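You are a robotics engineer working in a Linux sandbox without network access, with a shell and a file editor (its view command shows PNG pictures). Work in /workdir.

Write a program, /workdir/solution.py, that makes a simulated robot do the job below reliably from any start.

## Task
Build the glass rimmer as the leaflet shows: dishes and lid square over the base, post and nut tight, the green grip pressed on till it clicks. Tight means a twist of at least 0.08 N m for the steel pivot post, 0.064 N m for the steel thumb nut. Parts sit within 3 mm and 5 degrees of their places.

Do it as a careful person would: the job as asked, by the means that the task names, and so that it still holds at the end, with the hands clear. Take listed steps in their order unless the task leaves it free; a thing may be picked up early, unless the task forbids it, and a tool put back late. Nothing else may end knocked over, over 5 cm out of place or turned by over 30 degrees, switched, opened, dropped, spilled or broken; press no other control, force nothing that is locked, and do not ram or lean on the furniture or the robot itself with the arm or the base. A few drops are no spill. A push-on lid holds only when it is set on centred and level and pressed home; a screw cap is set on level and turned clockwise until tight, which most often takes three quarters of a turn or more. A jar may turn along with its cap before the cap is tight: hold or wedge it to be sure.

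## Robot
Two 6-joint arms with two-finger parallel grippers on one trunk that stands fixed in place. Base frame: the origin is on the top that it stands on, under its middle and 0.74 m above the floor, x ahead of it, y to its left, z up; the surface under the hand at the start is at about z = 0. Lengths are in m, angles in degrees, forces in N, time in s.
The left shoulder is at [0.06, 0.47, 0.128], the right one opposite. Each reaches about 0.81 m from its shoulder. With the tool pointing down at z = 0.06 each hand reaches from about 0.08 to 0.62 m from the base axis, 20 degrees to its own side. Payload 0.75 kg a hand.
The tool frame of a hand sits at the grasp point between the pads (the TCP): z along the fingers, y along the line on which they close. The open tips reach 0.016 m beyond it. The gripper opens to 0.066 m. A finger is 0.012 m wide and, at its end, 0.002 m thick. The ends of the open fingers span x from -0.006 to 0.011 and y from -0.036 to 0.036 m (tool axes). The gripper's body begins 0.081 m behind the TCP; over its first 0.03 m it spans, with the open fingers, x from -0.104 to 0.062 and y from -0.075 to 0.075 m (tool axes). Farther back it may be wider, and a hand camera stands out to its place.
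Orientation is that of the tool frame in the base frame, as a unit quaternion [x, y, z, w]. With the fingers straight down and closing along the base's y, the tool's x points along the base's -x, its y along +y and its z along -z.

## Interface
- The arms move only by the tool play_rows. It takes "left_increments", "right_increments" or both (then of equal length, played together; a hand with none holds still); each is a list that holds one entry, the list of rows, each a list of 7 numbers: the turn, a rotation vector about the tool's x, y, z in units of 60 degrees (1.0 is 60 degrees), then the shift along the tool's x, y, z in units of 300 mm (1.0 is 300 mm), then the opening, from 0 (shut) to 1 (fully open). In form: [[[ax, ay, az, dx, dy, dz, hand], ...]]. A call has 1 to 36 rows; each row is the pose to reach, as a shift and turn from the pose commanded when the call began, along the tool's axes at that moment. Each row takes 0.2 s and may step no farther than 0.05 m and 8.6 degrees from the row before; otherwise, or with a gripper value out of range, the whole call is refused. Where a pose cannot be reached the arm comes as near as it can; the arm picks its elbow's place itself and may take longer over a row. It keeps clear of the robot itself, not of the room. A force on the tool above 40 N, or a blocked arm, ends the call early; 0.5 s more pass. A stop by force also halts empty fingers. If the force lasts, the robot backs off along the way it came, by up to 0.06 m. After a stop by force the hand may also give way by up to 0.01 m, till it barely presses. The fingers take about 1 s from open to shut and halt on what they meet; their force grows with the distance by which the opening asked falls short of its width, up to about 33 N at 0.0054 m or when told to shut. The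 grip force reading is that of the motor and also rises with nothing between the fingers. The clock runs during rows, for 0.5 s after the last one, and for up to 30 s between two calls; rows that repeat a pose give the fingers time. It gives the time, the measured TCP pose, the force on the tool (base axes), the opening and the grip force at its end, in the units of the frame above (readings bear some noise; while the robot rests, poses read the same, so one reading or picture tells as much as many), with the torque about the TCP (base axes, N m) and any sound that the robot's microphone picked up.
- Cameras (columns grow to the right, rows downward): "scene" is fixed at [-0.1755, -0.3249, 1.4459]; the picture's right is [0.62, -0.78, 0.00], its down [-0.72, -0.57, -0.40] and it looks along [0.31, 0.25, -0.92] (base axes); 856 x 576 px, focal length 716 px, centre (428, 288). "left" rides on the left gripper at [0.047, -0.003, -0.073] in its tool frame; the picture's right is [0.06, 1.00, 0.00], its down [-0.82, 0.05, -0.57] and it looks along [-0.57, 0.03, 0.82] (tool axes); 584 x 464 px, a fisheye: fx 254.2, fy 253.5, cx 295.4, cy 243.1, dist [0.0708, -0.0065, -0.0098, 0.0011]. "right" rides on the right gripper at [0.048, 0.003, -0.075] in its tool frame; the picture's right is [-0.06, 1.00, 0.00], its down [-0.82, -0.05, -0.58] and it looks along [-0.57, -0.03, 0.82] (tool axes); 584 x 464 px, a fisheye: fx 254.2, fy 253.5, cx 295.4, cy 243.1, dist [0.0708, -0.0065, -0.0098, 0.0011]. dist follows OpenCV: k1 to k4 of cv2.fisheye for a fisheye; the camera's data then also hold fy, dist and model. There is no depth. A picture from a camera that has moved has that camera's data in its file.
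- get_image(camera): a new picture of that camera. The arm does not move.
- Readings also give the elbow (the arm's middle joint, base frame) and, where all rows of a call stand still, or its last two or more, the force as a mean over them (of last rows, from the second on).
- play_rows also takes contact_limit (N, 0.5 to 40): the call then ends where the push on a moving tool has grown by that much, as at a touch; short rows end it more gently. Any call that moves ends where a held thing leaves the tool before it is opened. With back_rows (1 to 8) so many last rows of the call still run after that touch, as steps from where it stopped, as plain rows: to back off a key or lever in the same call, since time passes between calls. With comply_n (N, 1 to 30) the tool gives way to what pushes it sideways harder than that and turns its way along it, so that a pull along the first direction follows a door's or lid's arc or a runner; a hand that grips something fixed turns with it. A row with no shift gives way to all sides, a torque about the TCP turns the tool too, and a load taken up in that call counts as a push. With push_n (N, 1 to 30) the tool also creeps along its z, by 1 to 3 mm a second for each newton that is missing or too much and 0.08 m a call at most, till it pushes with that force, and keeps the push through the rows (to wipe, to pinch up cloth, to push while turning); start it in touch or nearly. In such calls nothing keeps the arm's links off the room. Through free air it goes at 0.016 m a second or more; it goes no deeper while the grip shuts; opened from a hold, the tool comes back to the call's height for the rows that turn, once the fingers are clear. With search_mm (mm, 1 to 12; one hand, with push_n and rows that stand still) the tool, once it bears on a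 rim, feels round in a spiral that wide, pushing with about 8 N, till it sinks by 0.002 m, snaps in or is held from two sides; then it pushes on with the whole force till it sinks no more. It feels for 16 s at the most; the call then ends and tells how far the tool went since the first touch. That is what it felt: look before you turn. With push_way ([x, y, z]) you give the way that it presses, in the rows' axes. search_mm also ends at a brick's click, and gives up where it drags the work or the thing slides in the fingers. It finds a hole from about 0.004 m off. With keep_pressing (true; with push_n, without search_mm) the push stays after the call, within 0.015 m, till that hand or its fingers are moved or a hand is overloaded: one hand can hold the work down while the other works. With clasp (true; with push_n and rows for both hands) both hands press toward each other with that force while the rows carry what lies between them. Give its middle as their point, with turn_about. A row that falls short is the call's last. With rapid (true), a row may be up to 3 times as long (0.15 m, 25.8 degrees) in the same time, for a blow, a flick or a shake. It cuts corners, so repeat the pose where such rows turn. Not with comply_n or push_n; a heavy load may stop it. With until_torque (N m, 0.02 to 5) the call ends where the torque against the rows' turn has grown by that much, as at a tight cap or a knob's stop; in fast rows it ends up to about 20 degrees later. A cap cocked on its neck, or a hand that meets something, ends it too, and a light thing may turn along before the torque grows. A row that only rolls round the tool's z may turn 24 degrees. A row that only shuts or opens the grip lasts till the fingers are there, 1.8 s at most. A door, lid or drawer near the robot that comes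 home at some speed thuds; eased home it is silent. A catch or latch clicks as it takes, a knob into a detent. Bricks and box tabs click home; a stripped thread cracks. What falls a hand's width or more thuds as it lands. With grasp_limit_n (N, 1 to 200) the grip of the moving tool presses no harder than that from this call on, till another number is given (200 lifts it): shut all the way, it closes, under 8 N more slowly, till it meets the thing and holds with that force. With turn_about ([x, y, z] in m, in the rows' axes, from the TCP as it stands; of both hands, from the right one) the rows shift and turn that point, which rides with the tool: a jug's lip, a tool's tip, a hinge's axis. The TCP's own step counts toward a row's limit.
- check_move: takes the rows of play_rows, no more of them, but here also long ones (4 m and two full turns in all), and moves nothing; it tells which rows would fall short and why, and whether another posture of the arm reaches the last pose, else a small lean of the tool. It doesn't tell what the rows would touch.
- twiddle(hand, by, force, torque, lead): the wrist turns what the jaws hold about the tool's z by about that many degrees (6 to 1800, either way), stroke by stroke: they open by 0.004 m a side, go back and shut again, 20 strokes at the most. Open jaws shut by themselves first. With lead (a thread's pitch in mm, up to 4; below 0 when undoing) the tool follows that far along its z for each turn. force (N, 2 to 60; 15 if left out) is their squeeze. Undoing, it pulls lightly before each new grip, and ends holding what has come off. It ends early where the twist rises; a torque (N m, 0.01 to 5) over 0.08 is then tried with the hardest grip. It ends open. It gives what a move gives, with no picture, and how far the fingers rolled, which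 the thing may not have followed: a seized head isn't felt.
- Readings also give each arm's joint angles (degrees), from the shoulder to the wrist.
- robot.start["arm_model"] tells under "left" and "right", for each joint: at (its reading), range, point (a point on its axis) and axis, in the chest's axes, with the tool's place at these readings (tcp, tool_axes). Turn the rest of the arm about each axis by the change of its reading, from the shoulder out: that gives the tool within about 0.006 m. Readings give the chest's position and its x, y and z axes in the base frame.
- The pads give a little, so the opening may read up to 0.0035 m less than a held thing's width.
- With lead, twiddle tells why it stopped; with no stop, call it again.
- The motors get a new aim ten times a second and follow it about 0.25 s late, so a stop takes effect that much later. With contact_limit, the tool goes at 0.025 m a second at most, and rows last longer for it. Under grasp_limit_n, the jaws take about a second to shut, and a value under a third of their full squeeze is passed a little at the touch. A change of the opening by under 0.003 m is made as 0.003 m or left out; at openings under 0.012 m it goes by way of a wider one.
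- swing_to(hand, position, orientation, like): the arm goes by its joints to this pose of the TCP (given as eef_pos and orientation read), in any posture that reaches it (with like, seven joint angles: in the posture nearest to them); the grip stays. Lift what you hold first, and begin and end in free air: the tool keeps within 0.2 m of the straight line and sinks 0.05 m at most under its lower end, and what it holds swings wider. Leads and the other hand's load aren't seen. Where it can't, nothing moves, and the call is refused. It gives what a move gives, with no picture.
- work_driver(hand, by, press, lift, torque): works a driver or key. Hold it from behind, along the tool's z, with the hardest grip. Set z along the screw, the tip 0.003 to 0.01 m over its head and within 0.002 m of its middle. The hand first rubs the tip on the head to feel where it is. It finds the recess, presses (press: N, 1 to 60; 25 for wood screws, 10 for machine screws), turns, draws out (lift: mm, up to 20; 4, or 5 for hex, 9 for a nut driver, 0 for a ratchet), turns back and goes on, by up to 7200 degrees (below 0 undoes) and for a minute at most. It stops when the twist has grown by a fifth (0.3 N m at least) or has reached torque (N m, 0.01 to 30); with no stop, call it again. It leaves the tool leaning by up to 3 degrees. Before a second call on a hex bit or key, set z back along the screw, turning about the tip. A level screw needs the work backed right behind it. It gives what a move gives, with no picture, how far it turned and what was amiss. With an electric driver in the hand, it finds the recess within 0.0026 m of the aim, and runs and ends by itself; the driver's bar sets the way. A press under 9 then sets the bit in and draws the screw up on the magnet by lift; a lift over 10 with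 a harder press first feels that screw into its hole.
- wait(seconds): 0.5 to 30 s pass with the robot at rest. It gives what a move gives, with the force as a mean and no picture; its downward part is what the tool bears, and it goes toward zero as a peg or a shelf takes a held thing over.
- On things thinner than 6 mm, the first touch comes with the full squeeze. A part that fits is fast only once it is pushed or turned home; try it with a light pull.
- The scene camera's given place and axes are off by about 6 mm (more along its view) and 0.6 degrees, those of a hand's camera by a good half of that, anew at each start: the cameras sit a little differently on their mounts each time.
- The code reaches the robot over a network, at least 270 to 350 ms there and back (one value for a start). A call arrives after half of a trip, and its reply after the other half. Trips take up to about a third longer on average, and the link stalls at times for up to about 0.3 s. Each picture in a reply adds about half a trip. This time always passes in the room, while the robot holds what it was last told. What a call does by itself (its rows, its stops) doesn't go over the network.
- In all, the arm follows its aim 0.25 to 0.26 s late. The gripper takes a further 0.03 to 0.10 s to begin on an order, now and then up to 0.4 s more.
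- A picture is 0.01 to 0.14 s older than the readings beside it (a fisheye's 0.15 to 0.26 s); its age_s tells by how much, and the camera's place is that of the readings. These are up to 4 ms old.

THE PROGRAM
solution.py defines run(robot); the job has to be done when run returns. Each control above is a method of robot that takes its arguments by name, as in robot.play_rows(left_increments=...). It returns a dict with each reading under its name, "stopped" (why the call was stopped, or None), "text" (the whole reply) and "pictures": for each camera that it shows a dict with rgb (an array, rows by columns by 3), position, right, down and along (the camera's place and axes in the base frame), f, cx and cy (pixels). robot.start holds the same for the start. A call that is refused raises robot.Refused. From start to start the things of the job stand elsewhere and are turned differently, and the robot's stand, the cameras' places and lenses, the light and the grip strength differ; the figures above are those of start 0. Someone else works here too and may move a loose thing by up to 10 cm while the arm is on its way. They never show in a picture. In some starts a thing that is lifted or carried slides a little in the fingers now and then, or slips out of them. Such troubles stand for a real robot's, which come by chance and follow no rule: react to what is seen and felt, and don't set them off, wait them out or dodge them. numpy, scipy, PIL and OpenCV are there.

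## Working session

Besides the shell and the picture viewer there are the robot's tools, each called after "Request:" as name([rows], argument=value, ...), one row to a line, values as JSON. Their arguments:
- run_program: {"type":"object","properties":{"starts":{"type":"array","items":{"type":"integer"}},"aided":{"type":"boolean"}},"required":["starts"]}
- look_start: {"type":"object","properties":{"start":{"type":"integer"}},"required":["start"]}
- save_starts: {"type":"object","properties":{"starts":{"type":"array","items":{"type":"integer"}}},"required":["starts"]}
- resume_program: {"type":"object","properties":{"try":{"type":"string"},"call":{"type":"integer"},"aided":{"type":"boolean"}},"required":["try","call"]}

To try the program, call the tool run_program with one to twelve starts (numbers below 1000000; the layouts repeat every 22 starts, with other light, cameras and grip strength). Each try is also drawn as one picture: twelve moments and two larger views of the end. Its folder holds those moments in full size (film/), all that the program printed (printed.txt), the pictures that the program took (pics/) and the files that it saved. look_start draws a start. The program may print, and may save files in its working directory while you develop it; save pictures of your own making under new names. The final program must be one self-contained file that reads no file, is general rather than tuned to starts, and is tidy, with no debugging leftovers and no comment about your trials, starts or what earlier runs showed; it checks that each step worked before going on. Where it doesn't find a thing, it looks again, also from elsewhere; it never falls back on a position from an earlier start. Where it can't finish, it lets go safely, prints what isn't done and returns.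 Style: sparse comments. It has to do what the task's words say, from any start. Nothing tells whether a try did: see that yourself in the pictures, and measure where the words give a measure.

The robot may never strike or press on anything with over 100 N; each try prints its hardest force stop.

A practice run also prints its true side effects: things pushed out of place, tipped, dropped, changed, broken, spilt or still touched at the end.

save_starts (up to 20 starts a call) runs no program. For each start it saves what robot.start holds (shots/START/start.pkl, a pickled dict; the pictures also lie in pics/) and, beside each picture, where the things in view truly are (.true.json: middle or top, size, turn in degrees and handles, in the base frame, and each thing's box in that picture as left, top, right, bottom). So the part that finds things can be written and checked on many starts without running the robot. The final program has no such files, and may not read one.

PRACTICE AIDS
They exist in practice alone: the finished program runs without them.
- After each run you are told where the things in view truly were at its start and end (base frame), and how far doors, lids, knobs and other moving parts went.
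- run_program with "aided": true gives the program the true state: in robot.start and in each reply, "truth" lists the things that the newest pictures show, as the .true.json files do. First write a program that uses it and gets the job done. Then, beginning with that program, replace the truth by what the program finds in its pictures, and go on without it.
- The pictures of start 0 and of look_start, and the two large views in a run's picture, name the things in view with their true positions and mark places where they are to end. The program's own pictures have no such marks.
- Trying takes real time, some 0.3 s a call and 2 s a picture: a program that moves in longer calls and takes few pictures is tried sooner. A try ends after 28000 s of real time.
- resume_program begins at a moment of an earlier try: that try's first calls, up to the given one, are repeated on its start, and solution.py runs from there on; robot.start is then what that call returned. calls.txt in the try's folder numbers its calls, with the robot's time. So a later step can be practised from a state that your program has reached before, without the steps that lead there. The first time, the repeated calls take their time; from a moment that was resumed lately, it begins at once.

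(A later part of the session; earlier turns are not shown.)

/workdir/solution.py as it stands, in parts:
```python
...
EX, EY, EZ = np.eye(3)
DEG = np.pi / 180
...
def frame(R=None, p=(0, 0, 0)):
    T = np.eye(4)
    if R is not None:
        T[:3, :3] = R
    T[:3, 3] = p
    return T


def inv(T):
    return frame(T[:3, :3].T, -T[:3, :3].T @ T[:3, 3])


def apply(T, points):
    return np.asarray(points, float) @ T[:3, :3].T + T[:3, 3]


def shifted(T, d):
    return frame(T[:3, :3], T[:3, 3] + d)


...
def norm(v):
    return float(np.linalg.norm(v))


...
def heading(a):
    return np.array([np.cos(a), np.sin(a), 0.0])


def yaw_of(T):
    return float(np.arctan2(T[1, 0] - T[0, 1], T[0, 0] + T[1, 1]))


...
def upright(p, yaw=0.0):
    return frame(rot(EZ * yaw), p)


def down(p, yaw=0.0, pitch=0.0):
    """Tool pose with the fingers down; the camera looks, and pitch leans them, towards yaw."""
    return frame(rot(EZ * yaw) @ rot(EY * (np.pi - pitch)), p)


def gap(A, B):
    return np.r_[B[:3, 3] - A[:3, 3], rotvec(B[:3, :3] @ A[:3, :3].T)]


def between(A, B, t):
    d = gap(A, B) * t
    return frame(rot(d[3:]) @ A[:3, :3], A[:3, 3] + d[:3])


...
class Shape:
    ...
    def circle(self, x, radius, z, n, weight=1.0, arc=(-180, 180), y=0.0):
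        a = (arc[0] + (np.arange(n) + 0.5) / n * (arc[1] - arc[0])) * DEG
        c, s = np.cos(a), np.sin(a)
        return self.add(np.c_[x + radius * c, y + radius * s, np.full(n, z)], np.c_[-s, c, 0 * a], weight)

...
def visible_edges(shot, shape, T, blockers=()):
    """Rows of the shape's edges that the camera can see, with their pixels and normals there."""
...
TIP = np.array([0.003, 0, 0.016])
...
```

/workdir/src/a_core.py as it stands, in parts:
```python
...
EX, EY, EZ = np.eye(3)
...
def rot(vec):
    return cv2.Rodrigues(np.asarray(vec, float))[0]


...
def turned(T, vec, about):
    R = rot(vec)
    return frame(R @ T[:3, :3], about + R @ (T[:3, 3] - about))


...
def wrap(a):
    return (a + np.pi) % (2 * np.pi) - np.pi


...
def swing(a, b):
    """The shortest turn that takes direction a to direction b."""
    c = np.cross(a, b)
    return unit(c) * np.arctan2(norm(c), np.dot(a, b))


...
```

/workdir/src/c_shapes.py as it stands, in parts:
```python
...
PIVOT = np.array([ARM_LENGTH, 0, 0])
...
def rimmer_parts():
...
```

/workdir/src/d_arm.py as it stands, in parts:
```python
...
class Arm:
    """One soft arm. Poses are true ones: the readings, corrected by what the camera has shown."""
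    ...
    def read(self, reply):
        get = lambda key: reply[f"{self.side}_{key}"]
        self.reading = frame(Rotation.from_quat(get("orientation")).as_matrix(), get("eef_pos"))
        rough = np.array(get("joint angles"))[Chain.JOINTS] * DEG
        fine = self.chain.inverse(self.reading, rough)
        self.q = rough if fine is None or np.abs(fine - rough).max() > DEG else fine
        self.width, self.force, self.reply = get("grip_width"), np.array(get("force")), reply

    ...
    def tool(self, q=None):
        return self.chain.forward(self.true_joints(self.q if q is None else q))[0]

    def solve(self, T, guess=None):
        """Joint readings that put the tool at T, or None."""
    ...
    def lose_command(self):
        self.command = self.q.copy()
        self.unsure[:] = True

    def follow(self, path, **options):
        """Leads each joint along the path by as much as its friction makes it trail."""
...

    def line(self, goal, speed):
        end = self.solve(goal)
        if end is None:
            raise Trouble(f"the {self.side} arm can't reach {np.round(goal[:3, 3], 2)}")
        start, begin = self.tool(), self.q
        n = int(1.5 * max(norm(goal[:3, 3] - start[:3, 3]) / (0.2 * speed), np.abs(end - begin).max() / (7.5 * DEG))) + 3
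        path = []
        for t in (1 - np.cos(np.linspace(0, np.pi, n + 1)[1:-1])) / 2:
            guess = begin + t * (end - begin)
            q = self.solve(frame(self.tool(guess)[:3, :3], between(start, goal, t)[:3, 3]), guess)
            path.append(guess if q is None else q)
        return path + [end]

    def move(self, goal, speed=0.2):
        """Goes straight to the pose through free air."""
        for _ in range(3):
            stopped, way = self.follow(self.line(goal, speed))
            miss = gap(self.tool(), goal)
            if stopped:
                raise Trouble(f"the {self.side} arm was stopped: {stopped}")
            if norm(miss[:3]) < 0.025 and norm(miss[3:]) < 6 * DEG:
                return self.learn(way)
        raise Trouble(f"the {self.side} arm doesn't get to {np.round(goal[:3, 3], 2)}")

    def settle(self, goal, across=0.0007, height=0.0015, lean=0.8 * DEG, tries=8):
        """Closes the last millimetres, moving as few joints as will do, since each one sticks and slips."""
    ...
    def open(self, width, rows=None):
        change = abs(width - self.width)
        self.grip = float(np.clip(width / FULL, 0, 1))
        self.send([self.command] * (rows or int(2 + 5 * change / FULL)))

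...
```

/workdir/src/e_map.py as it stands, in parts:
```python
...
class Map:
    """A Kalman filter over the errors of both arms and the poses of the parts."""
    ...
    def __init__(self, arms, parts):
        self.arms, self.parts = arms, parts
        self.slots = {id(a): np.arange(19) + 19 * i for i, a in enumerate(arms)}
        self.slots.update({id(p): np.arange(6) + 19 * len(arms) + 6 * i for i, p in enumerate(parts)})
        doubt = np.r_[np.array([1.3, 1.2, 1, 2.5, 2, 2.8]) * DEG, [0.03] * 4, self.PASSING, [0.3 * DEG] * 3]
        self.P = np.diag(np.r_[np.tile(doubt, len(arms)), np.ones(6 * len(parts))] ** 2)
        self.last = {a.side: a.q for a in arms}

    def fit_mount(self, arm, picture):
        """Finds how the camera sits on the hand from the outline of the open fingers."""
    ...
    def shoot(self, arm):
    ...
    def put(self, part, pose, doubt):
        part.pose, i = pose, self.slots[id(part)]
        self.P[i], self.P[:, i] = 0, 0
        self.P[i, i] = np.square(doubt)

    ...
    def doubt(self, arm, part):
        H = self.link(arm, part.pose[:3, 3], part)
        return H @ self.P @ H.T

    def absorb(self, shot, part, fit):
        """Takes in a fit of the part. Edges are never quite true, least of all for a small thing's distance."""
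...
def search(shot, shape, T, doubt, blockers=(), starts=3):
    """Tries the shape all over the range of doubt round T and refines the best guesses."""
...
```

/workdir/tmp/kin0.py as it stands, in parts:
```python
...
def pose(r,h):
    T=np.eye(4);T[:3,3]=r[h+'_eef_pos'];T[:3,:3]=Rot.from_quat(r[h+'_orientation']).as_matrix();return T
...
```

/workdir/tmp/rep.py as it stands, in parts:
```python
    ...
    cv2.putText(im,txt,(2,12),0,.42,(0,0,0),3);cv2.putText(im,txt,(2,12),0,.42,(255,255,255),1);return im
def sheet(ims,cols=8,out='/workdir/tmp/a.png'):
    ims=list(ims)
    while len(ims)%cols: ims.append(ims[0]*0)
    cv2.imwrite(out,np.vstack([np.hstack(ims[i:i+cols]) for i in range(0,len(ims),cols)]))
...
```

```bash
cd /workdir && python - <<'E'
import pickle
s=pickle.load(open('shots/12/start.pkl','rb'))
print(s.keys()); print(s['text'][:1500]); print(s['arm_model']['right'])
s,L,_=pickle.load(open('runs/012_start0/log.pkl','rb'))
print(L[3]['truth'][:3])
E
```

```text
dict_keys(['stopped', 'text', 'clock', 'left_eef_pos', 'left_orientation', 'left_force', 'left_wrist_torque', 'left_grip_width', 'left_finger_force', 'left_joint angles', 'left_elbow', 'right_eef_pos', 'right_orientation', 'right_force', 'right_wrist_torque', 'right_grip_width', 'right_finger_force', 'right_joint angles', 'right_elbow', 'chest position', 'chest axes', 'pictures', 'arm_model'])
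clock: 0.0
left_eef_pos: [0.3086, 0.1728, 0.2368]
left_orientation: [0.003, 1.0, 0.007, -0.006]
left_force: [-0.1, 1.2, -0.4]
left_wrist_torque: [0.03, 0.03, -0.02]
left_grip_width: 0.066
left_finger_force: 0.1
left_joint angles: [50.0, 6.2, 0.0, 80.6, 0.1, 94.3, 49.7]
left_elbow: [0.1189, 0.4002, 0.42]
right_eef_pos: [0.2739, -0.0889, 0.2562]
right_orientation: [0.002, 1.0, -0.008, -0.004]
right_force: [-0.7, 0.4, 0.1]
right_wrist_torque: [0.03, 0.02, 0.02]
right_grip_width: 0.066
right_finger_force: 0.1
right_joint angles: [60.7, 17.4, 0.0, 61.1, 0.0, 102.5, 60.8]
right_elbow: [0.132, -0.342, 0.396]
chest position: [0.0002, -0.0001, 0.128]
chest axes: [[1.0, -0.0004, 0.0], [0.0004, 1.0, 0.0], [0.0, 0.0, 1.0]]
{'at': [60.71, 17.44, 0.0, 61.1, -0.01, 102.54, 60.84], 'range': [[-175.0, 175.0], [-104.0, 70.0], [0.0, 0.0], [2.0, 178.0], [-175.0, 175.0], [-105.0, 126.0], [-175.0, 175.0]], 'point': [[0.06, -0.47, -0.048], [0.06, -0.47, 0.0], [0.06, -0.47, 0.0], [0.1318, -0.342, 0.2684], [0.2277, -0.1711, 0.3081], [0.2756, -0.0856, 0.328], [0.2747, -0.0873, 0.2233]], 'axis': [[0.0, 0.0, 1.0], [-0.8721, 0.4892, 0.0], [0.0, 0.0, 0.0], [-0.8721, 0.4892, 0.0], [0.4795, 0.8548, 0.1987], [-0.8721, 0.4893, -0.0002], [-0.0091, -0.0165, -0.9998]], 'slides': [False, False, False, False, False, False, False], 'tcp': [0.2739, -0.0889, 0.1283], 'tool_axes': [[-1.0, 0.0032, 0.0082], [0.0031, 0.9999, -0.0165], [-0.0083, -0.0165, -0.9998]]}
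[{'name': 'black rimmer base', 'centre': [0.263, 0.028, 0.013], 'size': [0.159, 0.12, 0.026], 'yaw': 144.0, 'tilt': 0, 'foot_top_z': [0.0, 0.026]}, {'name': 'yellow sponge ring', 'centre': [0.453, -0.416, 0.018], 'size': [0.104, 0.104, 0.017], 'yaw': -59.0, 'tilt': 0, 'foot_top_z': [0.009, 0.026]}, {'name': 'white salt dish', 'centre': [0.182, -0.336, 0.019], 'size': [0.156, 0.12, 0.022], 'yaw': 179.0, 'tilt': 6, 'foot_top_z': [-0.001, 0.038]}]
```

```bash
cd /workdir && python - <<'E'
import re
s=open('src/e_map.py').read()
s=s.replace('''        self.slots = {id(a): np.arange(19) + 19 * i for i, a in enumerate(arms)}
        self.slots.update({id(p): np.arange(6) + 19 * len(arms) + 6 * i for i, p in enumerate(parts)})
''','''        for i, arm in enumerate(arms):
            arm.slot = np.arange(19) + 19 * i
        for i, part in enumerate(parts):
            part.slot = np.arange(6) + 19 * len(arms) + 6 * i
''')
s=re.sub(r'self\.slots\[id\((\w+)\)\]',r'\1.slot',s)
open('src/e_map.py','w').write(s)
s=open('src/d_arm.py').read()
s=s.replace('''    def line(self, goal, speed):
''','''    def line(self, goal, speed, point=(0, 0, 0)):
        """Joint readings that take a point which rides with the tool straight to the goal."""
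''')
s=s.replace('''            q = self.solve(frame(self.tool(guess)[:3, :3], between(start, goal, t)[:3, 3]), guess)
''','''            R, at = self.tool(guess)[:3, :3], (1 - t) * apply(start, point) + t * apply(goal, point)
            q = self.solve(frame(R, at - R @ point), guess)
''')
s=s.replace('''    def move(self, goal, speed=0.2):
        """Goes straight to the pose through free air."""
        for _ in range(3):
            stopped, way = self.follow(self.line(goal, speed))''','''    def move(self, goal, speed=0.2, point=(0, 0, 0)):
        for _ in range(3):
            stopped, way = self.follow(self.line(goal, speed, point))''')
open('src/d_arm.py','w').write(s)
E
cat > tmp/dev.py <<'E'

# ---- development harness
import pickle, io, base64, time, traceback, zlib
np.set_printoptions(precision=1,suppress=True,linewidth=200)
NAMES={'black rimmer base':'black base','steel pivot post':'steel post','yellow sponge ring':'yellow sponge','white salt dish':'white dish','pink sugar dish':'pink dish','red spice dish':'red dish','black rimmer lid':'black lid','steel thumb nut':'steel nut','green lid grip':'green grip','brass spacer':'brass spacer'}
def tpose(x):
    p=np.array(x['centre'],float)
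    if x['size'][0]>.15: p=p-heading(x['yaw']*DEG)*(x['size'][0]/2-.06)
    p[2]-=x['size'][2]/2
    if not x.get('tilt'): p[2]=x['foot_top_z'][0]
    return upright(p,x.get('yaw',0)*DEG)
class Tap:
    def __init__(s,r):
        s.r=r;s.start=r.start;s.Refused=r.Refused;s.n=0;s.f=open('log.txt','w');s.truth=r.start.get('truth');s.clock=0;s.pics=0
    def say(s,*a):
        print(f'[{s.n} {s.clock:.0f}s p{s.pics}]',*a,file=s.f,flush=True)
    def __getattr__(s,name):
        def call(**k):
            try: r=getattr(s.r,name)(**k)
            except s.r.Refused as e:
                s.say('REFUSED',name,e);raise
            s.n+=name!='check_move';s.clock=r.get('clock',s.clock);s.pics+=name=='get_image'
            if r.get('truth'): s.truth=r['truth']
            known=('clock','left_','right_','chest')
            extra=[l for l in r.get('text','').split('\n') if l and not l.startswith(known)]
            if name!='get_image' and (r.get('stopped') or name!='play_rows' or len(extra)>0): s.say('  >',name,{a:b for a,b in k.items() if 'incr' not in a},' | '.join(extra)[:600])
            return r
        return call
TAP=None
def say(*a): TAP.say(*a)
def show(T): return f'{np.round(T[:3,3]*1e3,1)} yaw {yaw_of(T)/DEG:.1f} z {np.round(T[:2,2]/DEG,1)}'
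def showg(g): return f'{np.round(g[:3]*1e3,1)}mm {np.round(g[3:]/DEG,1)}deg'
def true(part):
    L=[x for x in TAP.truth or [] if NAMES.get(x['name'])==part.name]
    return min(L,key=lambda x:norm(np.array(x['centre'])-part.pose[:3,3])) if L else None
def showt(part):
    x=true(part);return 'unseen' if x is None else f"{np.round(tpose(x)[:3,3]*1e3)} yaw {x.get('yaw')} tilt {x.get('tilt')}"
class _P(pickle.Pickler):
    def persistent_id(s,o):
        if o is TAP: return 'robot'
        if isinstance(o,type) and globals().get(o.__name__) is o and o.__module__==Tap.__module__: return o.__name__
class _U(pickle.Unpickler):
    def persistent_load(s,k): return TAP if k=='robot' else globals()[k]
def checkpoint(job,name):
    b=io.BytesIO();_P(b).dump((TAP.n,job));open(f'ck_{name}_{TAP.n}.pkl','wb').write(zlib.compress(b.getvalue()));say('== checkpoint',name)
def snap(shot,items,name):
    im=(255*(shot.rgb[...,::-1]/255.)**.7).astype(np.uint8);im=cv2.resize(im,None,fx=2,fy=2,interpolation=cv2.INTER_CUBIC)
    for k,(shape,T,bl) in enumerate(items):
        keep,rows,uv,n=visible_edges(shot,shape,T,bl)
        for p in uv[keep]: cv2.circle(im,tuple(np.rint(((p+.5)*2-.5)*8).astype(int).tolist()),7,[(0,255,0),(255,0,255),(255,255,0)][k%3],-1,cv2.LINE_AA,3)
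    cv2.imwrite(f'o{TAP.n:04d}_{name}.jpg',im[::-1,::-1],[1,88])
def run(robot):
    global TAP
    TAP=Tap(robot)
    try:
        job=None
        if RESUME: TAP.n,job=_U(io.BytesIO(zlib.decompress(base64.b64decode(RESUME)))).load()
        main(TAP,job)
    except Exception as e:
        say(traceback.format_exc());print('EXC',repr(e)[:200])
E
cat > build.sh <<'E'
#!/bin/bash
# build.sh experiment.py [checkpoint.pkl]
cd /workdir
cat src/*.py tmp/dev.py $1 > solution.py
if [ -n "$2" ]; then echo "RESUME='$(base64 -w0 $2)'" >> solution.py; else echo "RESUME=None" >> solution.py; fi
python -c "import solution" && echo built
E
chmod +x build.sh
cat > tmp/x1.py <<'E'

HOME=upright([0.282,0,0],np.pi)
class Job:
    def __init__(s,robot):
        s.robot=robot
        s.left,s.right=s.arms=[Arm(robot,h) for h in('left','right')]
        s.parts=rimmer_parts();s.base,s.post=s.parts[:2];s.map=Map(s.arms,s.parts);s.done=[]
        for a in s.arms: say('mount',s.map.fit_mount(a,robot.start['pictures'][a.side]))
        T=[x for x in robot.start['truth'] if x['name'] in NAMES]
        for p in s.parts:
            for x in T:
                if NAMES[x['name']]==p.name:
                    T.remove(x);s.map.put(p,tpose(x),[.003,.003,.0002,.002,.002,.05] if p is s.base else [.003,.003,.002,.12 if x['tilt'] else .005,.12 if x['tilt'] else .005,.05]);break
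    def look(s,arm,*parts,held=None,blockers=()):
        shot=s.map.shoot(arm);items=[];blockers=list(blockers)
        if held:
            T=arm.tool()@held.hold;R=arm.tool()[:3,:3];B=np.kron(np.eye(2),R)
            f=search(shot,held.shape,T,B@np.diag(np.square([.002,.0005,.002,.02,.08,.08]))@B.T)
            say(' held',held.name,f'{f.score:.2f} {f.seen:.2f}','change',showg(gap(held.hold,inv(arm.tool())@f.pose)),'now',show(f.pose),'TRUE',showt(held))
            if f.score>.4: held.hold=inv(arm.tool())@f.pose
            held.pose=arm.tool()@held.hold;blockers.append((held.shape,held.pose));items.append((held.shape,held.pose,()))
        for p in parts:
            f=search(shot,p.shape,p.pose,s.map.doubt(arm,p),blockers);g=gap(p.pose,f.pose)
            if f.score>.45: s.map.absorb(shot,p,f)
            say(' look',arm.side,p.name,f'{f.score:.2f} {f.seen:.2f}','innov',showg(g),'now',show(p.pose),'TRUE',showt(p))
            items.append((p.shape,p.pose,blockers))
        if held: held.pose=arm.tool()@held.hold;items[0]=(held.shape,held.pose,())
        snap(shot,items,arm.side);return shot
    def park(s,arm):
        sg=1 if arm is s.left else -1
        T=arm.tool();arm.move(shifted(T,EZ*max(.01,.19-T[2,3])),.1);arm.move(down([.3,.28*sg,.2]))
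    def calibrate(s,arm):
        sg=1 if arm is s.left else -1
        c=s.base.pose[:3,3]
        for yaw,z in((-.8,.15),(.9,.12),(-2.2,.09)):
            arm.move(down(c+EZ*z,yaw*sg));s.look(arm,s.base)
    def go(s,arm,T,speed=.05,**k):
        arm.move(T,speed);ok=arm.settle(T,**k);say('  go',ok,showg(gap(T,arm.tool())))
def pinch(pose,a,flip,z,lean=0):
    yaw=yaw_of(pose)+a+flip*np.pi/2
    return down(apply(pose,heading(a)*.0586+EZ*z),yaw,lean)@frame(None,-TIP)
def main(robot,J):
    if J is None:
        J=Job(robot);L,R=J.arms
        J.park(L);J.calibrate(R);J.park(R);J.calibrate(L)
        for a in J.arms: say(a.errors[:10]/DEG)
        checkpoint(J,'cal')
    L,R=J.arms;base=J.base
    a=-np.pi/2
    best=None
    for flip in(1,-1):
        q0,q1=L.solve(pinch(base.pose,a,flip,.013)),L.solve(pinch(HOME,a,flip,.013))
        if q0 is not None and q1 is not None and(best is None or abs(q0[5]-q1[5])<best[0]): best=abs(q0[5]-q1[5]),flip
    flip=best[1];L.open(.024)
    L.move(shifted(pinch(base.pose,a,flip,.013),EZ*.04));J.look(L,base)
    J.go(L,pinch(base.pose,a,flip,.013),across=.0015);L.open(0,5);say('width',L.width,L.reply['left_finger_force'])
    hold=inv(L.tool())@base.pose
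    L.move(shifted(HOME@inv(hold),EZ*.001),.06,hold[:3,3]);say(showg(gap(HOME,L.tool()@hold)),L.force)
    J.map.put(base,upright((L.tool()@hold)[:3,3]*[1,1,0],yaw_of(L.tool()@hold)),[.004,.004,.0002,.002,.002,.05])
    L.open(.024);L.move(shifted(L.tool(),EZ*.05),.05);J.look(L,base)
    L.move(down([.27,0,.11],-.3));J.look(L,base)
    checkpoint(J,'home')
    J.park(L);R.move(down([.25,0,.11],.3));J.look(R,base)
    post=J.post;R.open(.04)
    p=post.pose[:3,3]
    R.move(down([.3,-.2,.2]));R.move(down(p+[-.0,0,.17],.3));J.look(R,post)
    R.move(down(post.pose[:3,3]+[0,0,.135],.3),.05);J.look(R,post)
    J.go(R,down(post.pose[:3,3]+[0,0,.085],.3));J.look(R,post)
    J.go(R,down(post.pose[:3,3]+[0,0,.085],.3))
    post.hold=inv(R.tool())@post.pose;R.open(0,5);say('width',R.width,R.reply['right_finger_force'])
    J.look(R,held=post)
    R.move(shifted(R.tool(),EZ*.05),.03);say(R.force);J.look(R,held=post)
    R.move(shifted(R.tool(),EZ*.03));checkpoint(J,'postheld')
E
./build.sh tmp/x1.py
```

```text
built
```

Request:
run_program(starts=[12], aided=true)

```text
start 12: the program ran to its end; ended at 122 s after 58 calls; force stops 0; side effects: rim post is still touched; picture: runs/013_start12/film.png
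truly, at the start (base frame, m): black rimmer base middle [0.247, 0.029, 0.013], turned 126.0 degrees; yellow sponge ring middle [0.448, -0.456, 0.018], turned 44.0 degrees; white salt dish middle [0.202, -0.287, 0.021], turned -45.0 degrees; brass spacer middle [0.395, 0.262, 0.015], turned -159.0 degrees; pink sugar dish middle [0.426, 0.385, 0.02], turned -90.0 degrees; brass spacer middle [0.485, 0.243, 0.015], turned 159.0 degrees; red spice dish middle [0.275, 0.357, 0.02], turned 101.0 degrees; brass spacer middle [0.33, 0.188, 0.015], turned 11.0 degrees; black rimmer lid middle [0.435, -0.225, 0.022], turned 165.0 degrees; steel pivot post middle [0.315, -0.447, 0.062], turned -179.0 degrees; steel thumb nut middle [0.397, 0.212, 0.018], turned 0.0 degrees; green lid grip middle [0.203, -0.444, 0.019], turned 152.0 degrees; left rimmer board middle [0.348, 0.328, 0.005], turned -90.0 degrees; right rimmer board middle [0.353, -0.351, 0.011], turned -89.0 degrees; rimmer leaflet middle [0.616, 0.383, 0.133], turned -90.0 degrees
truly, at the end (base frame, m): black rimmer base middle [0.265, 0.004, 0.013], turned 178.0 degrees; yellow sponge ring middle [0.446, -0.457, 0.018], turned 44.0 degrees; white salt dish middle [0.201, -0.286, 0.021], turned -45.0 degrees; brass spacer middle [0.395, 0.262, 0.015], turned -159.0 degrees; pink sugar dish middle [0.426, 0.385, 0.02], turned -90.0 degrees; brass spacer middle [0.485, 0.243, 0.015], turned 159.0 degrees; red spice dish middle [0.275, 0.357, 0.02], turned 101.0 degrees; brass spacer middle [0.33, 0.188, 0.015], turned 11.0 degrees; black rimmer lid middle [0.435, -0.226, 0.022], turned 164.0 degrees; steel pivot post middle [0.31, -0.446, 0.137], turned -178.0 degrees; steel thumb nut middle [0.397, 0.212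, 0.018], turned 0.0 degrees; green lid grip middle [0.202, -0.443, 0.019], turned 152.0 degrees; right rimmer board middle [0.352, -0.351, 0.011], turned -89.0 degrees; left rimmer board middle [0.348, 0.328, 0.005], turned -90.0 degrees; red t-shirt middle [0.429, -0.732, 0.042], its own corners (two of the hem, then the upper outer ends) [[0.306, -0.734, 0.004], [0.444, -0.712, 0.001], [0.337, -0.858, 0.002], [0.355, -0.67, 0.001]], the middle of its top edge [0.558, -0.762, 0.004], 13% lying open; rimmer leaflet middle [0.616, 0.383, 0.133], turned -90.0 degrees
```

```bash
cd /workdir && cut -c1-260 runs/013_start12/log.txt; ls runs/013_start12
```

```text
[0 0s p0] mount True
[0 0s p0] mount True
[1 2s p0]   > play_rows {} left joints allow a turn about the tool's z of: [220.0, -120.0]
[2 4s p0]   > play_rows {} left joints allow a turn about the tool's z of: [210.0, -130.0]
[3 7s p0]   > play_rows {} right joints allow a turn about the tool's z of: [150.0, -190.0]
[5 7s p2]  look right black base 0.68 1.00 innov [ 9.9  3.3 -2.4]mm [ 0.9 -1.1 -4. ]deg now [258.2  12.5  -0. ] yaw 124.2 z [-0. -0.] TRUE [258.  13.   0.] yaw 126.0 tilt 0
[6 14s p2]   > play_rows {} right joints allow a turn about the tool's z of: [50.0, -290.0]
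[8 14s p4]  look right black base 0.74 0.97 innov [-2.5  3.7  1.6]mm [ 0.1 -0.3 -0.2]deg now [258.2  13.3  -0. ] yaw 124.1 z [-0. -0.] TRUE [258.  13.   0.] yaw 126.0 tilt 0
[9 23s p4]   > play_rows {} right joints allow a turn about the tool's z of: [230.0, -120.0]
[10 24s p4]   > play_rows {} right joints allow a turn about the tool's z of: [230.0, -110.0]
[12 24s p6]  look right black base 0.74 0.95 innov [-2.9  0.5  0.2]mm [-0.4 -0.9  0. ]deg now [257.7  13.   -0. ] yaw 123.6 z [ 0. -0.] TRUE [258.  13.   0.] yaw 126.0 tilt 0
[13 28s p6]   > play_rows {} right joints allow a turn about the tool's z of: [230.0, -120.0]
[14 34s p6]   > play_rows {} right joints allow a turn about the tool's z of: [130.0, -210.0]
[15 38s p6]   > play_rows {} left joints allow a turn about the tool's z of: [190.0, -150.0]
[17 38s p8]  look left black base 0.76 1.00 innov [12.4 -3.4 -3.7]mm [-0.  -2.7  1.3]deg now [257.4  12.9  -0. ] yaw 124.2 z [-0. -0.] TRUE [258.  13.   0.] yaw 126.0 tilt 0
[18 45s p8]   > play_rows {} left joints allow a turn about the tool's z of: [290.0, -50.0]
[20 45s p10]  look left black base 0.79 0.99 innov [-1.7 -1.5  0.3]mm [ 0.3 -0.3 -0.1]deg now [257.6  12.4  -0. ] yaw 124.2 z [-0. -0.] TRUE [258.  13.   0.] yaw 126.0 tilt 0
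[21 54s p10]   > play_rows {} left joints allow a turn about the tool's z of: [110.0, -230.0]
[22 55s p10]   > play_rows {} left joints allow a turn about the tool's z of: [110.0, -230.0]
[24 55s p12]  look left black base 0.76 0.95 innov [ 0.7 -0.8 -0.2]mm [ 0.3 -0.5  0.4]deg now [257.7  12.1  -0. ] yaw 124.3 z [-0. -0.] TRUE [258.  13.   0.] yaw 126.0 tilt 0
[24 55s p12] [-1.  -0.5  0.4  3.1  1.  -1.9 -0.5  0.3 -0.   0. ]
[24 55s p12] [-0.7 -0.2  0.2  1.9  1.4 -3.  -0.2  0.2 -0.   0. ]
[24 55s p12] == checkpoint cal
[25 59s p12]   > play_rows {} left joints allow a turn about the tool's z of: [110.0, -230.0]
[26 62s p12]   > play_rows {} left joints allow a turn about the tool's z of: [180.0, -160.0]
[28 62s p14]  look left black base 0.65 0.80 innov [-1.5  1.6 -1.2]mm [ 0.1 -0.   0. ]deg now [257.3  12.1  -0. ] yaw 125.5 z [ 0. -0.] TRUE [258.  13.   0.] yaw 126.0 tilt 0
[29 66s p14]   > play_rows {} left joints allow a turn about the tool's z of: [180.0, -160.0]
[30 68s p14]   > play_rows {} left joints allow a turn about the tool's z of: [180.0, -170.0]
[30 68s p14]   go True [-1.   0.3 -0.2]mm [0.2 0.3 0.2]deg
[31 70s p14]   > play_rows {} left joints allow a turn about the tool's z of: [180.0, -170.0]
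[31 70s p14] width 0.003 28.3
[32 74s p14]   > play_rows {} left joints allow a turn about the tool's z of: [230.0, -110.0]
[32 74s p14] [ 2.8  1.5 -0.5]mm [0.  0.  0.2]deg [ 7.4 -8.6 -1.8]
[33 76s p14]   > play_rows {} left joints allow a turn about the tool's z of: [230.0, -110.0]
[34 78s p14]   > play_rows {} left joints allow a turn about the tool's z of: [230.0, -110.0]
[35 78s p15]  look left black base 0.76 0.88 innov [-2.  -0.3 -0.1]mm [-0.1 -0.3 -2.8]deg now [283.5   1.6  -0. ] yaw 177.9 z [-0.  0.] TRUE [284.   3.   0.] yaw 178.0 tilt 0
[36 81s p15]   > play_rows {} left joints allow a turn about the tool's z of: [220.0, -120.0]
[37 81s p16]  look left black base 0.71 0.86 innov [0.5 0.5 0.7]mm [ 0.1 -0.1 -0.1]deg now [283.5   1.8  -0. ] yaw 178.0 z [-0.  0.] TRUE [284.   3.   0.] yaw 178.0 tilt 0
[37 81s p16] == checkpoint home
[38 84s p16]   > play_rows {} left joints allow a turn about the tool's z of: [220.0, -120.0]
[39 88s p16]   > play_rows {} left joints allow a turn about the tool's z of: [210.0, -130.0]
[40 92s p16]   > play_rows {} right joints allow a turn about the tool's z of: [110.0, -230.0]
[41 92s p17]  look right black base 0.65 1.00 innov [1.6 0.6 1.9]mm [ 0.4  0.2 -0.6]deg now [283.9   1.8   0. ] yaw 178.0 z [-0.  0.] TRUE [284.   3.   0.] yaw 178.0 tilt 0
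[42 94s p17]   > play_rows {} right joints allow a turn about the tool's z of: [110.0, -230.0]
[43 97s p17]   > play_rows {} right joints allow a turn about the tool's z of: [120.0, -220.0]
[44 101s p17]   > play_rows {} right joints allow a turn about the tool's z of: [180.0, -160.0]
[46 101s p19]  look right steel post 0.46 1.00 innov [-5.8 -5.3 -2.6]mm [-0.5  0.1  0.1]deg now [ 312.3 -450.3    8.8] yaw -179.0 z [-0.  0.] TRUE [ 315. -447.    9.] yaw -179.0 tilt 0
[47 104s p19]   > play_rows {} right joints allow a turn about the tool's z of: [180.0, -160.0]
[48 104s p20]  look right steel post 0.44 1.00 innov [-0.   0.8  0.6]mm [-0.5 -0.2  0. ]deg now [ 312.3 -450.3    8.8] yaw -179.0 z [-0.  0.] TRUE [ 315. -447.    9.] yaw -179.0 tilt 0
[49 108s p20]   > play_rows {} right joints allow a turn about the tool's z of: [180.0, -160.0]
[50 109s p20]   > play_rows {} right joints allow a turn about the tool's z of: [180.0, -160.0]
[50 109s p20]   go True [ 0.1  0.1 -1.1]mm [ 0.2 -0.2  0.4]deg
[51 109s p21]  look right steel post 0.60 1.00 innov [-0.3  1.   1.8]mm [-1.3 -0.5  0. ]deg now [ 311.6 -448.8    9.5] yaw -179.1 z [-0.1  0.2] TRUE [ 315. -447.    9.] yaw -179.0 tilt 0
[52 111s p21]   > play_rows {} right joints allow a turn about the tool's z of: [180.0, -160.0]
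[53 113s p21]   > play_rows {} right joints allow a turn about the tool's z of: [180.0, -160.0]
[53 113s p21]   go True [-0.6  0.3 -0.5]mm [ 0.4 -0.1  0.3]deg
[54 115s p21]   > play_rows {} right joints allow a turn about the tool's z of: [180.0, -160.0]
[54 115s p21] width 0.013 28.1
[55 115s p22]  held steel post 0.73 1.00 change [-0.1  0.1  0.1]mm [ 0.2  0.4 -0. ]deg now [ 311.8 -449.2    9.7] yaw -178.7 z [0.3 0.7] TRUE [ 316. -448.   10.] yaw -179.0 tilt 1
[56 120s p22]   > play_rows {} right joints allow a turn about the tool's z of: [180.0, -160.0]
[56 120s p22] [ 0.3  0.3 -6.1]
[57 120s p23]  held steel post 0.79 1.00 change [-1.8  0.2 -0. ]mm [-0.1 -1.3 -0. ]deg now [ 308.5 -448.2   56.2] yaw -178.4 z [-0.2  0.2] TRUE [ 312. -447.   56.] yaw -178.0 tilt 2
[58 122s p23]   > play_rows {} right joints allow a turn about the tool's z of: [180.0, -160.0]
[58 122s p23] == checkpoint postheld
calls.txt
ck_cal_24.pkl
ck_home_37.pkl
ck_postheld_58.pkl
film
film.png
log.txt
o0005_right.jpg
o0008_right.jpg
o0012_right.jpg
o0017_left.jpg
o0020_left.jpg
o0024_left.jpg
o0028_left.jpg
o0035_left.jpg
o0037_left.jpg
o0041_right.jpg
o0046_right.jpg
o0048_right.jpg
o0051_right.jpg
o0055_right.jpg
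o0057_right.jpg
pics
printed.txt
solution.py
```

```bash
cd /workdir && cat > tmp/m.py <<'E'
import sys,cv2,numpy as np,glob
# m.py run cols scale [crop x0,y0,x1,y1] names...
run,cols,sc=sys.argv[1],int(sys.argv[2]),float(sys.argv[3]);a=sys.argv[4:]
crop=None
if a and ',' in a[0]: crop=[int(v) for v in a[0].split(',')];a=a[1:]
d=glob.glob(f'/workdir/runs/{run}*')[0]
fs=sorted(glob.glob(d+'/o*.jpg'))
if a: fs=[f for n in a for f in fs if int(f.split('/')[-1][1:5])==int(n)]
ims=[]
for f in fs:
    im=cv2.imread(f)
    if crop: im=im[crop[1]:crop[3],crop[0]:crop[2]]
    im=cv2.resize(im,None,fx=sc,fy=sc,interpolation=cv2.INTER_AREA)
    cv2.putText(im,f.split('/')[-1][1:-4],(3,14),0,.5,(0,255,255),1);ims.append(im)
while len(ims)%cols: ims.append(ims[0]*0)
cv2.imwrite('/workdir/tmp/a.png',np.vstack([np.hstack(ims[i:i+cols]) for i in range(0,len(ims),cols)]))
E
python tmp/m.py 013 3 .75 250,250,950,900 35 46 48 51 55 57; sed -i "s/known=('clock','left_','right_','chest')/known=('clock','left_','right_','chest','left joints allow','right joints allow')/" tmp/dev.py
```

```text
(no output)
```

View /workdir/tmp/a.png

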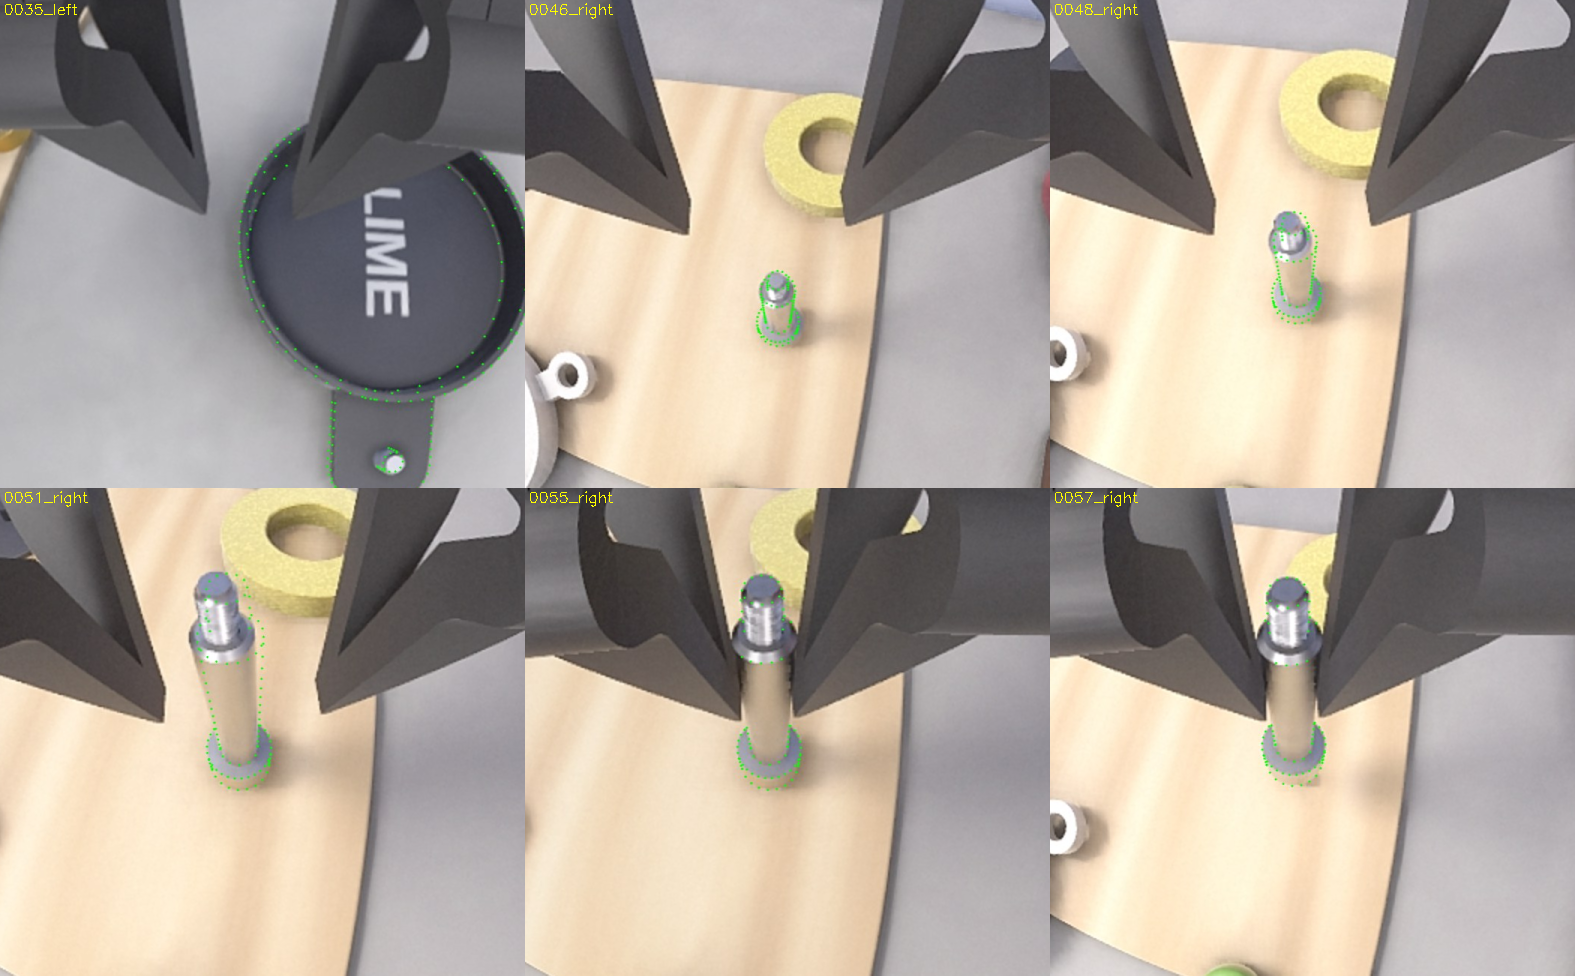

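```bash
cd /workdir && ls runs/013_start12/pics | head -20; cat runs/013_start12/pics/*_right.json | head -c 900; echo; cat tmp/kmod.py | head -50
```

```text
000_left.json
000_left.png
000_right.json
000_right.png
000_scene.json
000_scene.png
005_right.json
005_right.png
006_right.json
006_right.png
009_right.json
009_right.png
010_right.json
010_right.png
014_right.json
014_right.png
015_right.json
015_right.png
021_left.json
021_left.png
{"position": [0.2275, -0.0854, 0.3304], "right": [0.0638, 0.9979, -0.0171], "down": [0.8204, -0.0427, 0.5703], "along": [0.5682, -0.0505, -0.8213], "f": 254.2, "cx": 295.4, "cy": 243.1, "fy": 253.5, "dist": [0.0708, -0.0065, -0.0098, 0.0011], "model": "fisheye", "age_s": 0.233}{"position": [0.2228, -0.0185, 0.2263], "right": [-0.6753, 0.7375, 0.0064], "down": [0.6037, 0.5478, 0.5791], "along": [0.4236, 0.395, -0.8152], "f": 254.2, "cx": 295.4, "cy": 243.1, "fy": 253.5, "dist": [0.0708, -0.0065, -0.0098, 0.0011], "model": "fisheye", "age_s": 0.223}{"position": [0.2228, -0.0184, 0.2264], "right": [-0.6754, 0.7374, 0.0064], "down": [0.6036, 0.5478, 0.5793], "along": [0.4237, 0.3952, -0.8151], "f": 254.2, "cx": 295.4, "cy": 243.1, "fy": 253.5, "dist": [0.0708, -0.0065, -0.0098, 0.0011], "model": "fisheye", "age_s": 0.234}{"position": [0.2407, 0.0522, 0.1889], "right": [0.8367, 0.5473, 0.0164
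exec(open('/workdir/tmp/geo.py').read())
def moments(ch,q):
    T,J=ch.forward(q)
    # gravity moments of masses at elbow, wrist and hand
    hand=T[:3,3]-.1*T[:3,2];wrist=T[:3,3]-.2*T[:3,2]
    def tau(p): return -(J[2]+np.cross(J[3:].T,p-T[:3,3])[:,2])
    th,tw=tau(hand),tau(wrist)
    return np.array([0,tw[1]*.6+th[1]*.4,tw[2]*.5+th[2]*.5,th[3],th[4],0])
def model(ch,x,q,mount):
    qq=q+x[:6]+moments(ch,q)*np.r_[0,x[12:16],0]
    B=frame(rot(x[16:19]),x[19:22]);S=frame(None,ch.points[0])
    return S@B@inv(S)@ch.forward(qq)[0]@mount@frame(rot(x[9:12]),x[6:9])
SIG=np.r_[[.03]*6,[.004]*3,[.006]*3,[.06]*4,[1e-5]*3,[1e-5]*3]
def fitmodel(ch,E,mount,SIG=SIG):
    def res(x):
        r=[]
        for e in E:
            g=gap(model(ch,x,e['qc'],mount),e['W']@e['cam']);r.append(g/np.r_[[.0007]*3,[.004]*3])
        return np.r_[np.concatenate(r),x/SIG]
    o=least_squares(res,np.zeros(len(SIG)),x_scale=SIG,loss='cauchy',f_scale=2)
    return o.x
if __name__=='__main__':
  C=pickle.load(open('/workdir/tmp/cal2.pkl','rb'))
  for st in(1,23,27,9):
    start,LOG,FR=pickle.load(open(f'/workdir/runs/007_start{st}/log.pkl','rb'));parts=scene_parts(start['truth'])
    for h in('left','right'):
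        ch=Chain(start,h);E=[c for c in C if c['st']==st and c['h']==h]
        ms=[inv(e['T'])@e['cam'] for e in E];mount=between(ms[0],ms[0],0);g=np.mean([gap(ms[0],m) for m in ms],0);mount=frame(rot(g[3:])@ms[0][:3,:3],ms[0][:3,3]+g[:3])
        for e in E: e['qc']=ch.inverse(e['cam']@inv(mount),e['q']);e['mount']=mount
        m=darkmask([e['pic'] for e in LOG if e['side']==h and e['g']>.064 and e['tag']!='black rimmer base'])
        for it in range(3):
            x=fitmodel(ch,[e for e in E if e['score']>=np.median([a['score'] for a in E])],mount)
            for e in E:
                s=Shot([l for l in LOG if np.allclose(l['q'],e['q'])][0]['pic']);s.hidden=m
                W=e['cam']@inv(model(ch,x,e['qc'],mount));f,W,S=scene_fit(s,parts,[W,inv(e['W'])]);e['W']=inv(W);e['score']=f.score
        x=fitmodel(ch,[e for e in E if e['score']>.85*np.percentile([a['score'] for a in E],75)],mount)
        R=np.array([gap(model(ch,x,e['qc'],mount),e['W']@e['cam']) for e in E if e['score']>.85*np.percentile([a['score'] for a in E],75)])
        print(st,h,len(R),'/',len(E),'off',x[:6]/DEG,'cam',x[6:9]*1e3,x[9:12]/DEG,'k',x[12:16]/DEG,'\n     rms',R.std(0)[:3]*1e3,R.std(0)[3:]/DEG,'max',np.abs(R).max(0)[:3]*1e3,np.abs(R).max(0)[3:]/DEG)
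        if st==27:
            for e in E: g=gap(model(ch,x,e['qc'],mount),e['W']@e['cam']);print('     ',e['k'],np.round(e['q']/DEG).astype(int),g[:3]*1e3,g[3:]/DEG,round(e['score'],2))
  pickle.dump(C,open('/workdir/tmp/cal3.pkl','wb'))
```

```bash
cd /workdir && python - <<'E'
s=open('tmp/dev.py').read()
s=s.replace("            known=(","""            if name=='get_image': pickle.dump(dict(n=s.n,side=k['camera'],pic=dict(r['pictures'][k['camera']]),last=s.last,truth=r.get('truth')),s.shots);s.shots.flush()
            elif 'clock' in r: s.last={a:b for a,b in r.items() if a not in('text','pictures','truth')}
            known=(""")
s=s.replace("s.pics=0\n","s.pics=0\n        s.shots=open('shots.pkl','wb');s.last={a:b for a,b in r.start.items() if a not in('text','pictures','truth')};pickle.dump(dict(r.start),s.shots)\n")
open('tmp/dev.py','w').write(s)
s=open('tmp/x1.py').read()
head=s.split('def main')[0]
open('tmp/job0.py','w').write(head)
E
cat > tmp/x2.py <<'E'
def main(robot,J):
    L,R=J.arms;base=J.base;post=J.post
    L.open(.024)
    G=pinch(base.pose,np.pi,-1,.013,45*DEG);say(show(G),L.solve(G)/DEG)
    L.move(shifted(G,EZ*.06));J.look(L,base)
    G=pinch(base.pose,np.pi,-1,.013,45*DEG)
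    J.go(L,G,across=.0015);L.open(0,5);say('width',L.width);J.look(L,base)
    R.move(shifted(R.tool(),EZ*.02));R.move(down([.2,-.1,.19]))
    def aim(z):
        target=upright(apply(base.pose,PIVOT+EZ*z));T=R.tool()
        now=T@post.hold;T=turned(T,swing(now[:3,2],EZ),now[:3,3]);T=turned(T,-EZ*wrap(yaw_of(T@frame(rot(EY*np.pi)))),now[:3,3]);return shifted(T,target[:3,3]-now[:3,3])
    R.move(aim(.04),.08);J.look(R,base,held=post)
    J.go(R,aim(.024));J.look(R,base,held=post)
    J.go(R,aim(.022));J.look(R,base,held=post);J.look(L,base)
    checkpoint(J,'above')
    G=aim(.008);stopped,_=R.follow(R.line(G,.02));say(stopped,'at',show(R.tool()@post.hold),R.force,R.reply['right_wrist_torque'])
    J.look(R,base,held=post)
    checkpoint(J,'on')
    for k in range(2):
        r=robot.twiddle(hand='right',by=360,force=15,torque=.12,lead=1.25);R.read(r);R.lose_command();say('q',R.q/DEG,show(R.tool()),R.width,R.force,r['right_wrist_torque'])
        post.pose=upright(apply(base.pose,PIVOT+EZ*.01));J.map.put(post,post.pose,[.002,.002,.004,.03,.03,.01]);J.look(R,post,base)
E
cat tmp/job0.py tmp/x2.py > tmp/x.py; ./build.sh tmp/x.py runs/013_start12/ck_postheld_58.pkl
```

```text
built
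```

Request:
resume_program(try="013_start12", call=58, aided=true)

```text
start 12: the program ran to its end; ended at 242 s after 34 calls; force stops 0; side effects: rim base is still touched; picture: runs/014_start12/film.png
truly, at the start (base frame, m): black rimmer base middle [0.247, 0.029, 0.013], turned 126.0 degrees; yellow sponge ring middle [0.448, -0.456, 0.018], turned 44.0 degrees; white salt dish middle [0.202, -0.287, 0.021], turned -45.0 degrees; brass spacer middle [0.395, 0.262, 0.015], turned -159.0 degrees; pink sugar dish middle [0.426, 0.385, 0.02], turned -90.0 degrees; brass spacer middle [0.485, 0.243, 0.015], turned 159.0 degrees; red spice dish middle [0.275, 0.357, 0.02], turned 101.0 degrees; brass spacer middle [0.33, 0.188, 0.015], turned 11.0 degrees; black rimmer lid middle [0.435, -0.225, 0.022], turned 165.0 degrees; steel pivot post middle [0.315, -0.447, 0.062], turned -179.0 degrees; steel thumb nut middle [0.397, 0.212, 0.018], turned 0.0 degrees; green lid grip middle [0.203, -0.444, 0.019], turned 152.0 degrees; left rimmer board middle [0.348, 0.328, 0.005], turned -90.0 degrees; right rimmer board middle [0.353, -0.351, 0.011], turned -89.0 degrees; rimmer leaflet middle [0.616, 0.383, 0.133], turned -90.0 degrees
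truly, at the end (base frame, m): black rimmer base middle [0.265, 0.016, 0.013], turned 168.0 degrees; yellow sponge ring middle [0.446, -0.457, 0.018], turned 44.0 degrees; white salt dish middle [0.201, -0.286, 0.021], turned -45.0 degrees; brass spacer middle [0.395, 0.262, 0.015], turned -159.0 degrees; pink sugar dish middle [0.426, 0.385, 0.02], turned -90.0 degrees; brass spacer middle [0.485, 0.243, 0.015], turned 159.0 degrees; red spice dish middle [0.275, 0.357, 0.02], turned 101.0 degrees; brass spacer middle [0.33, 0.188, 0.015], turned 11.0 degrees; black rimmer lid middle [0.435, -0.226, 0.022], turned 164.0 degrees; steel pivot post middle [0.185, -0.056, 0.01], turned 168.0 degrees; steel thumb nut middle [0.397, 0.212, 0.018], turned 0.0 degrees; green lid grip middle [0.202, -0.443, 0.019], turned 152.0 degrees; left rimmer board middle [0.348, 0.328, 0.005], turned -90.0 degrees; right rimmer board middle [0.352, -0.351, 0.011], turned -89.0 degrees
```

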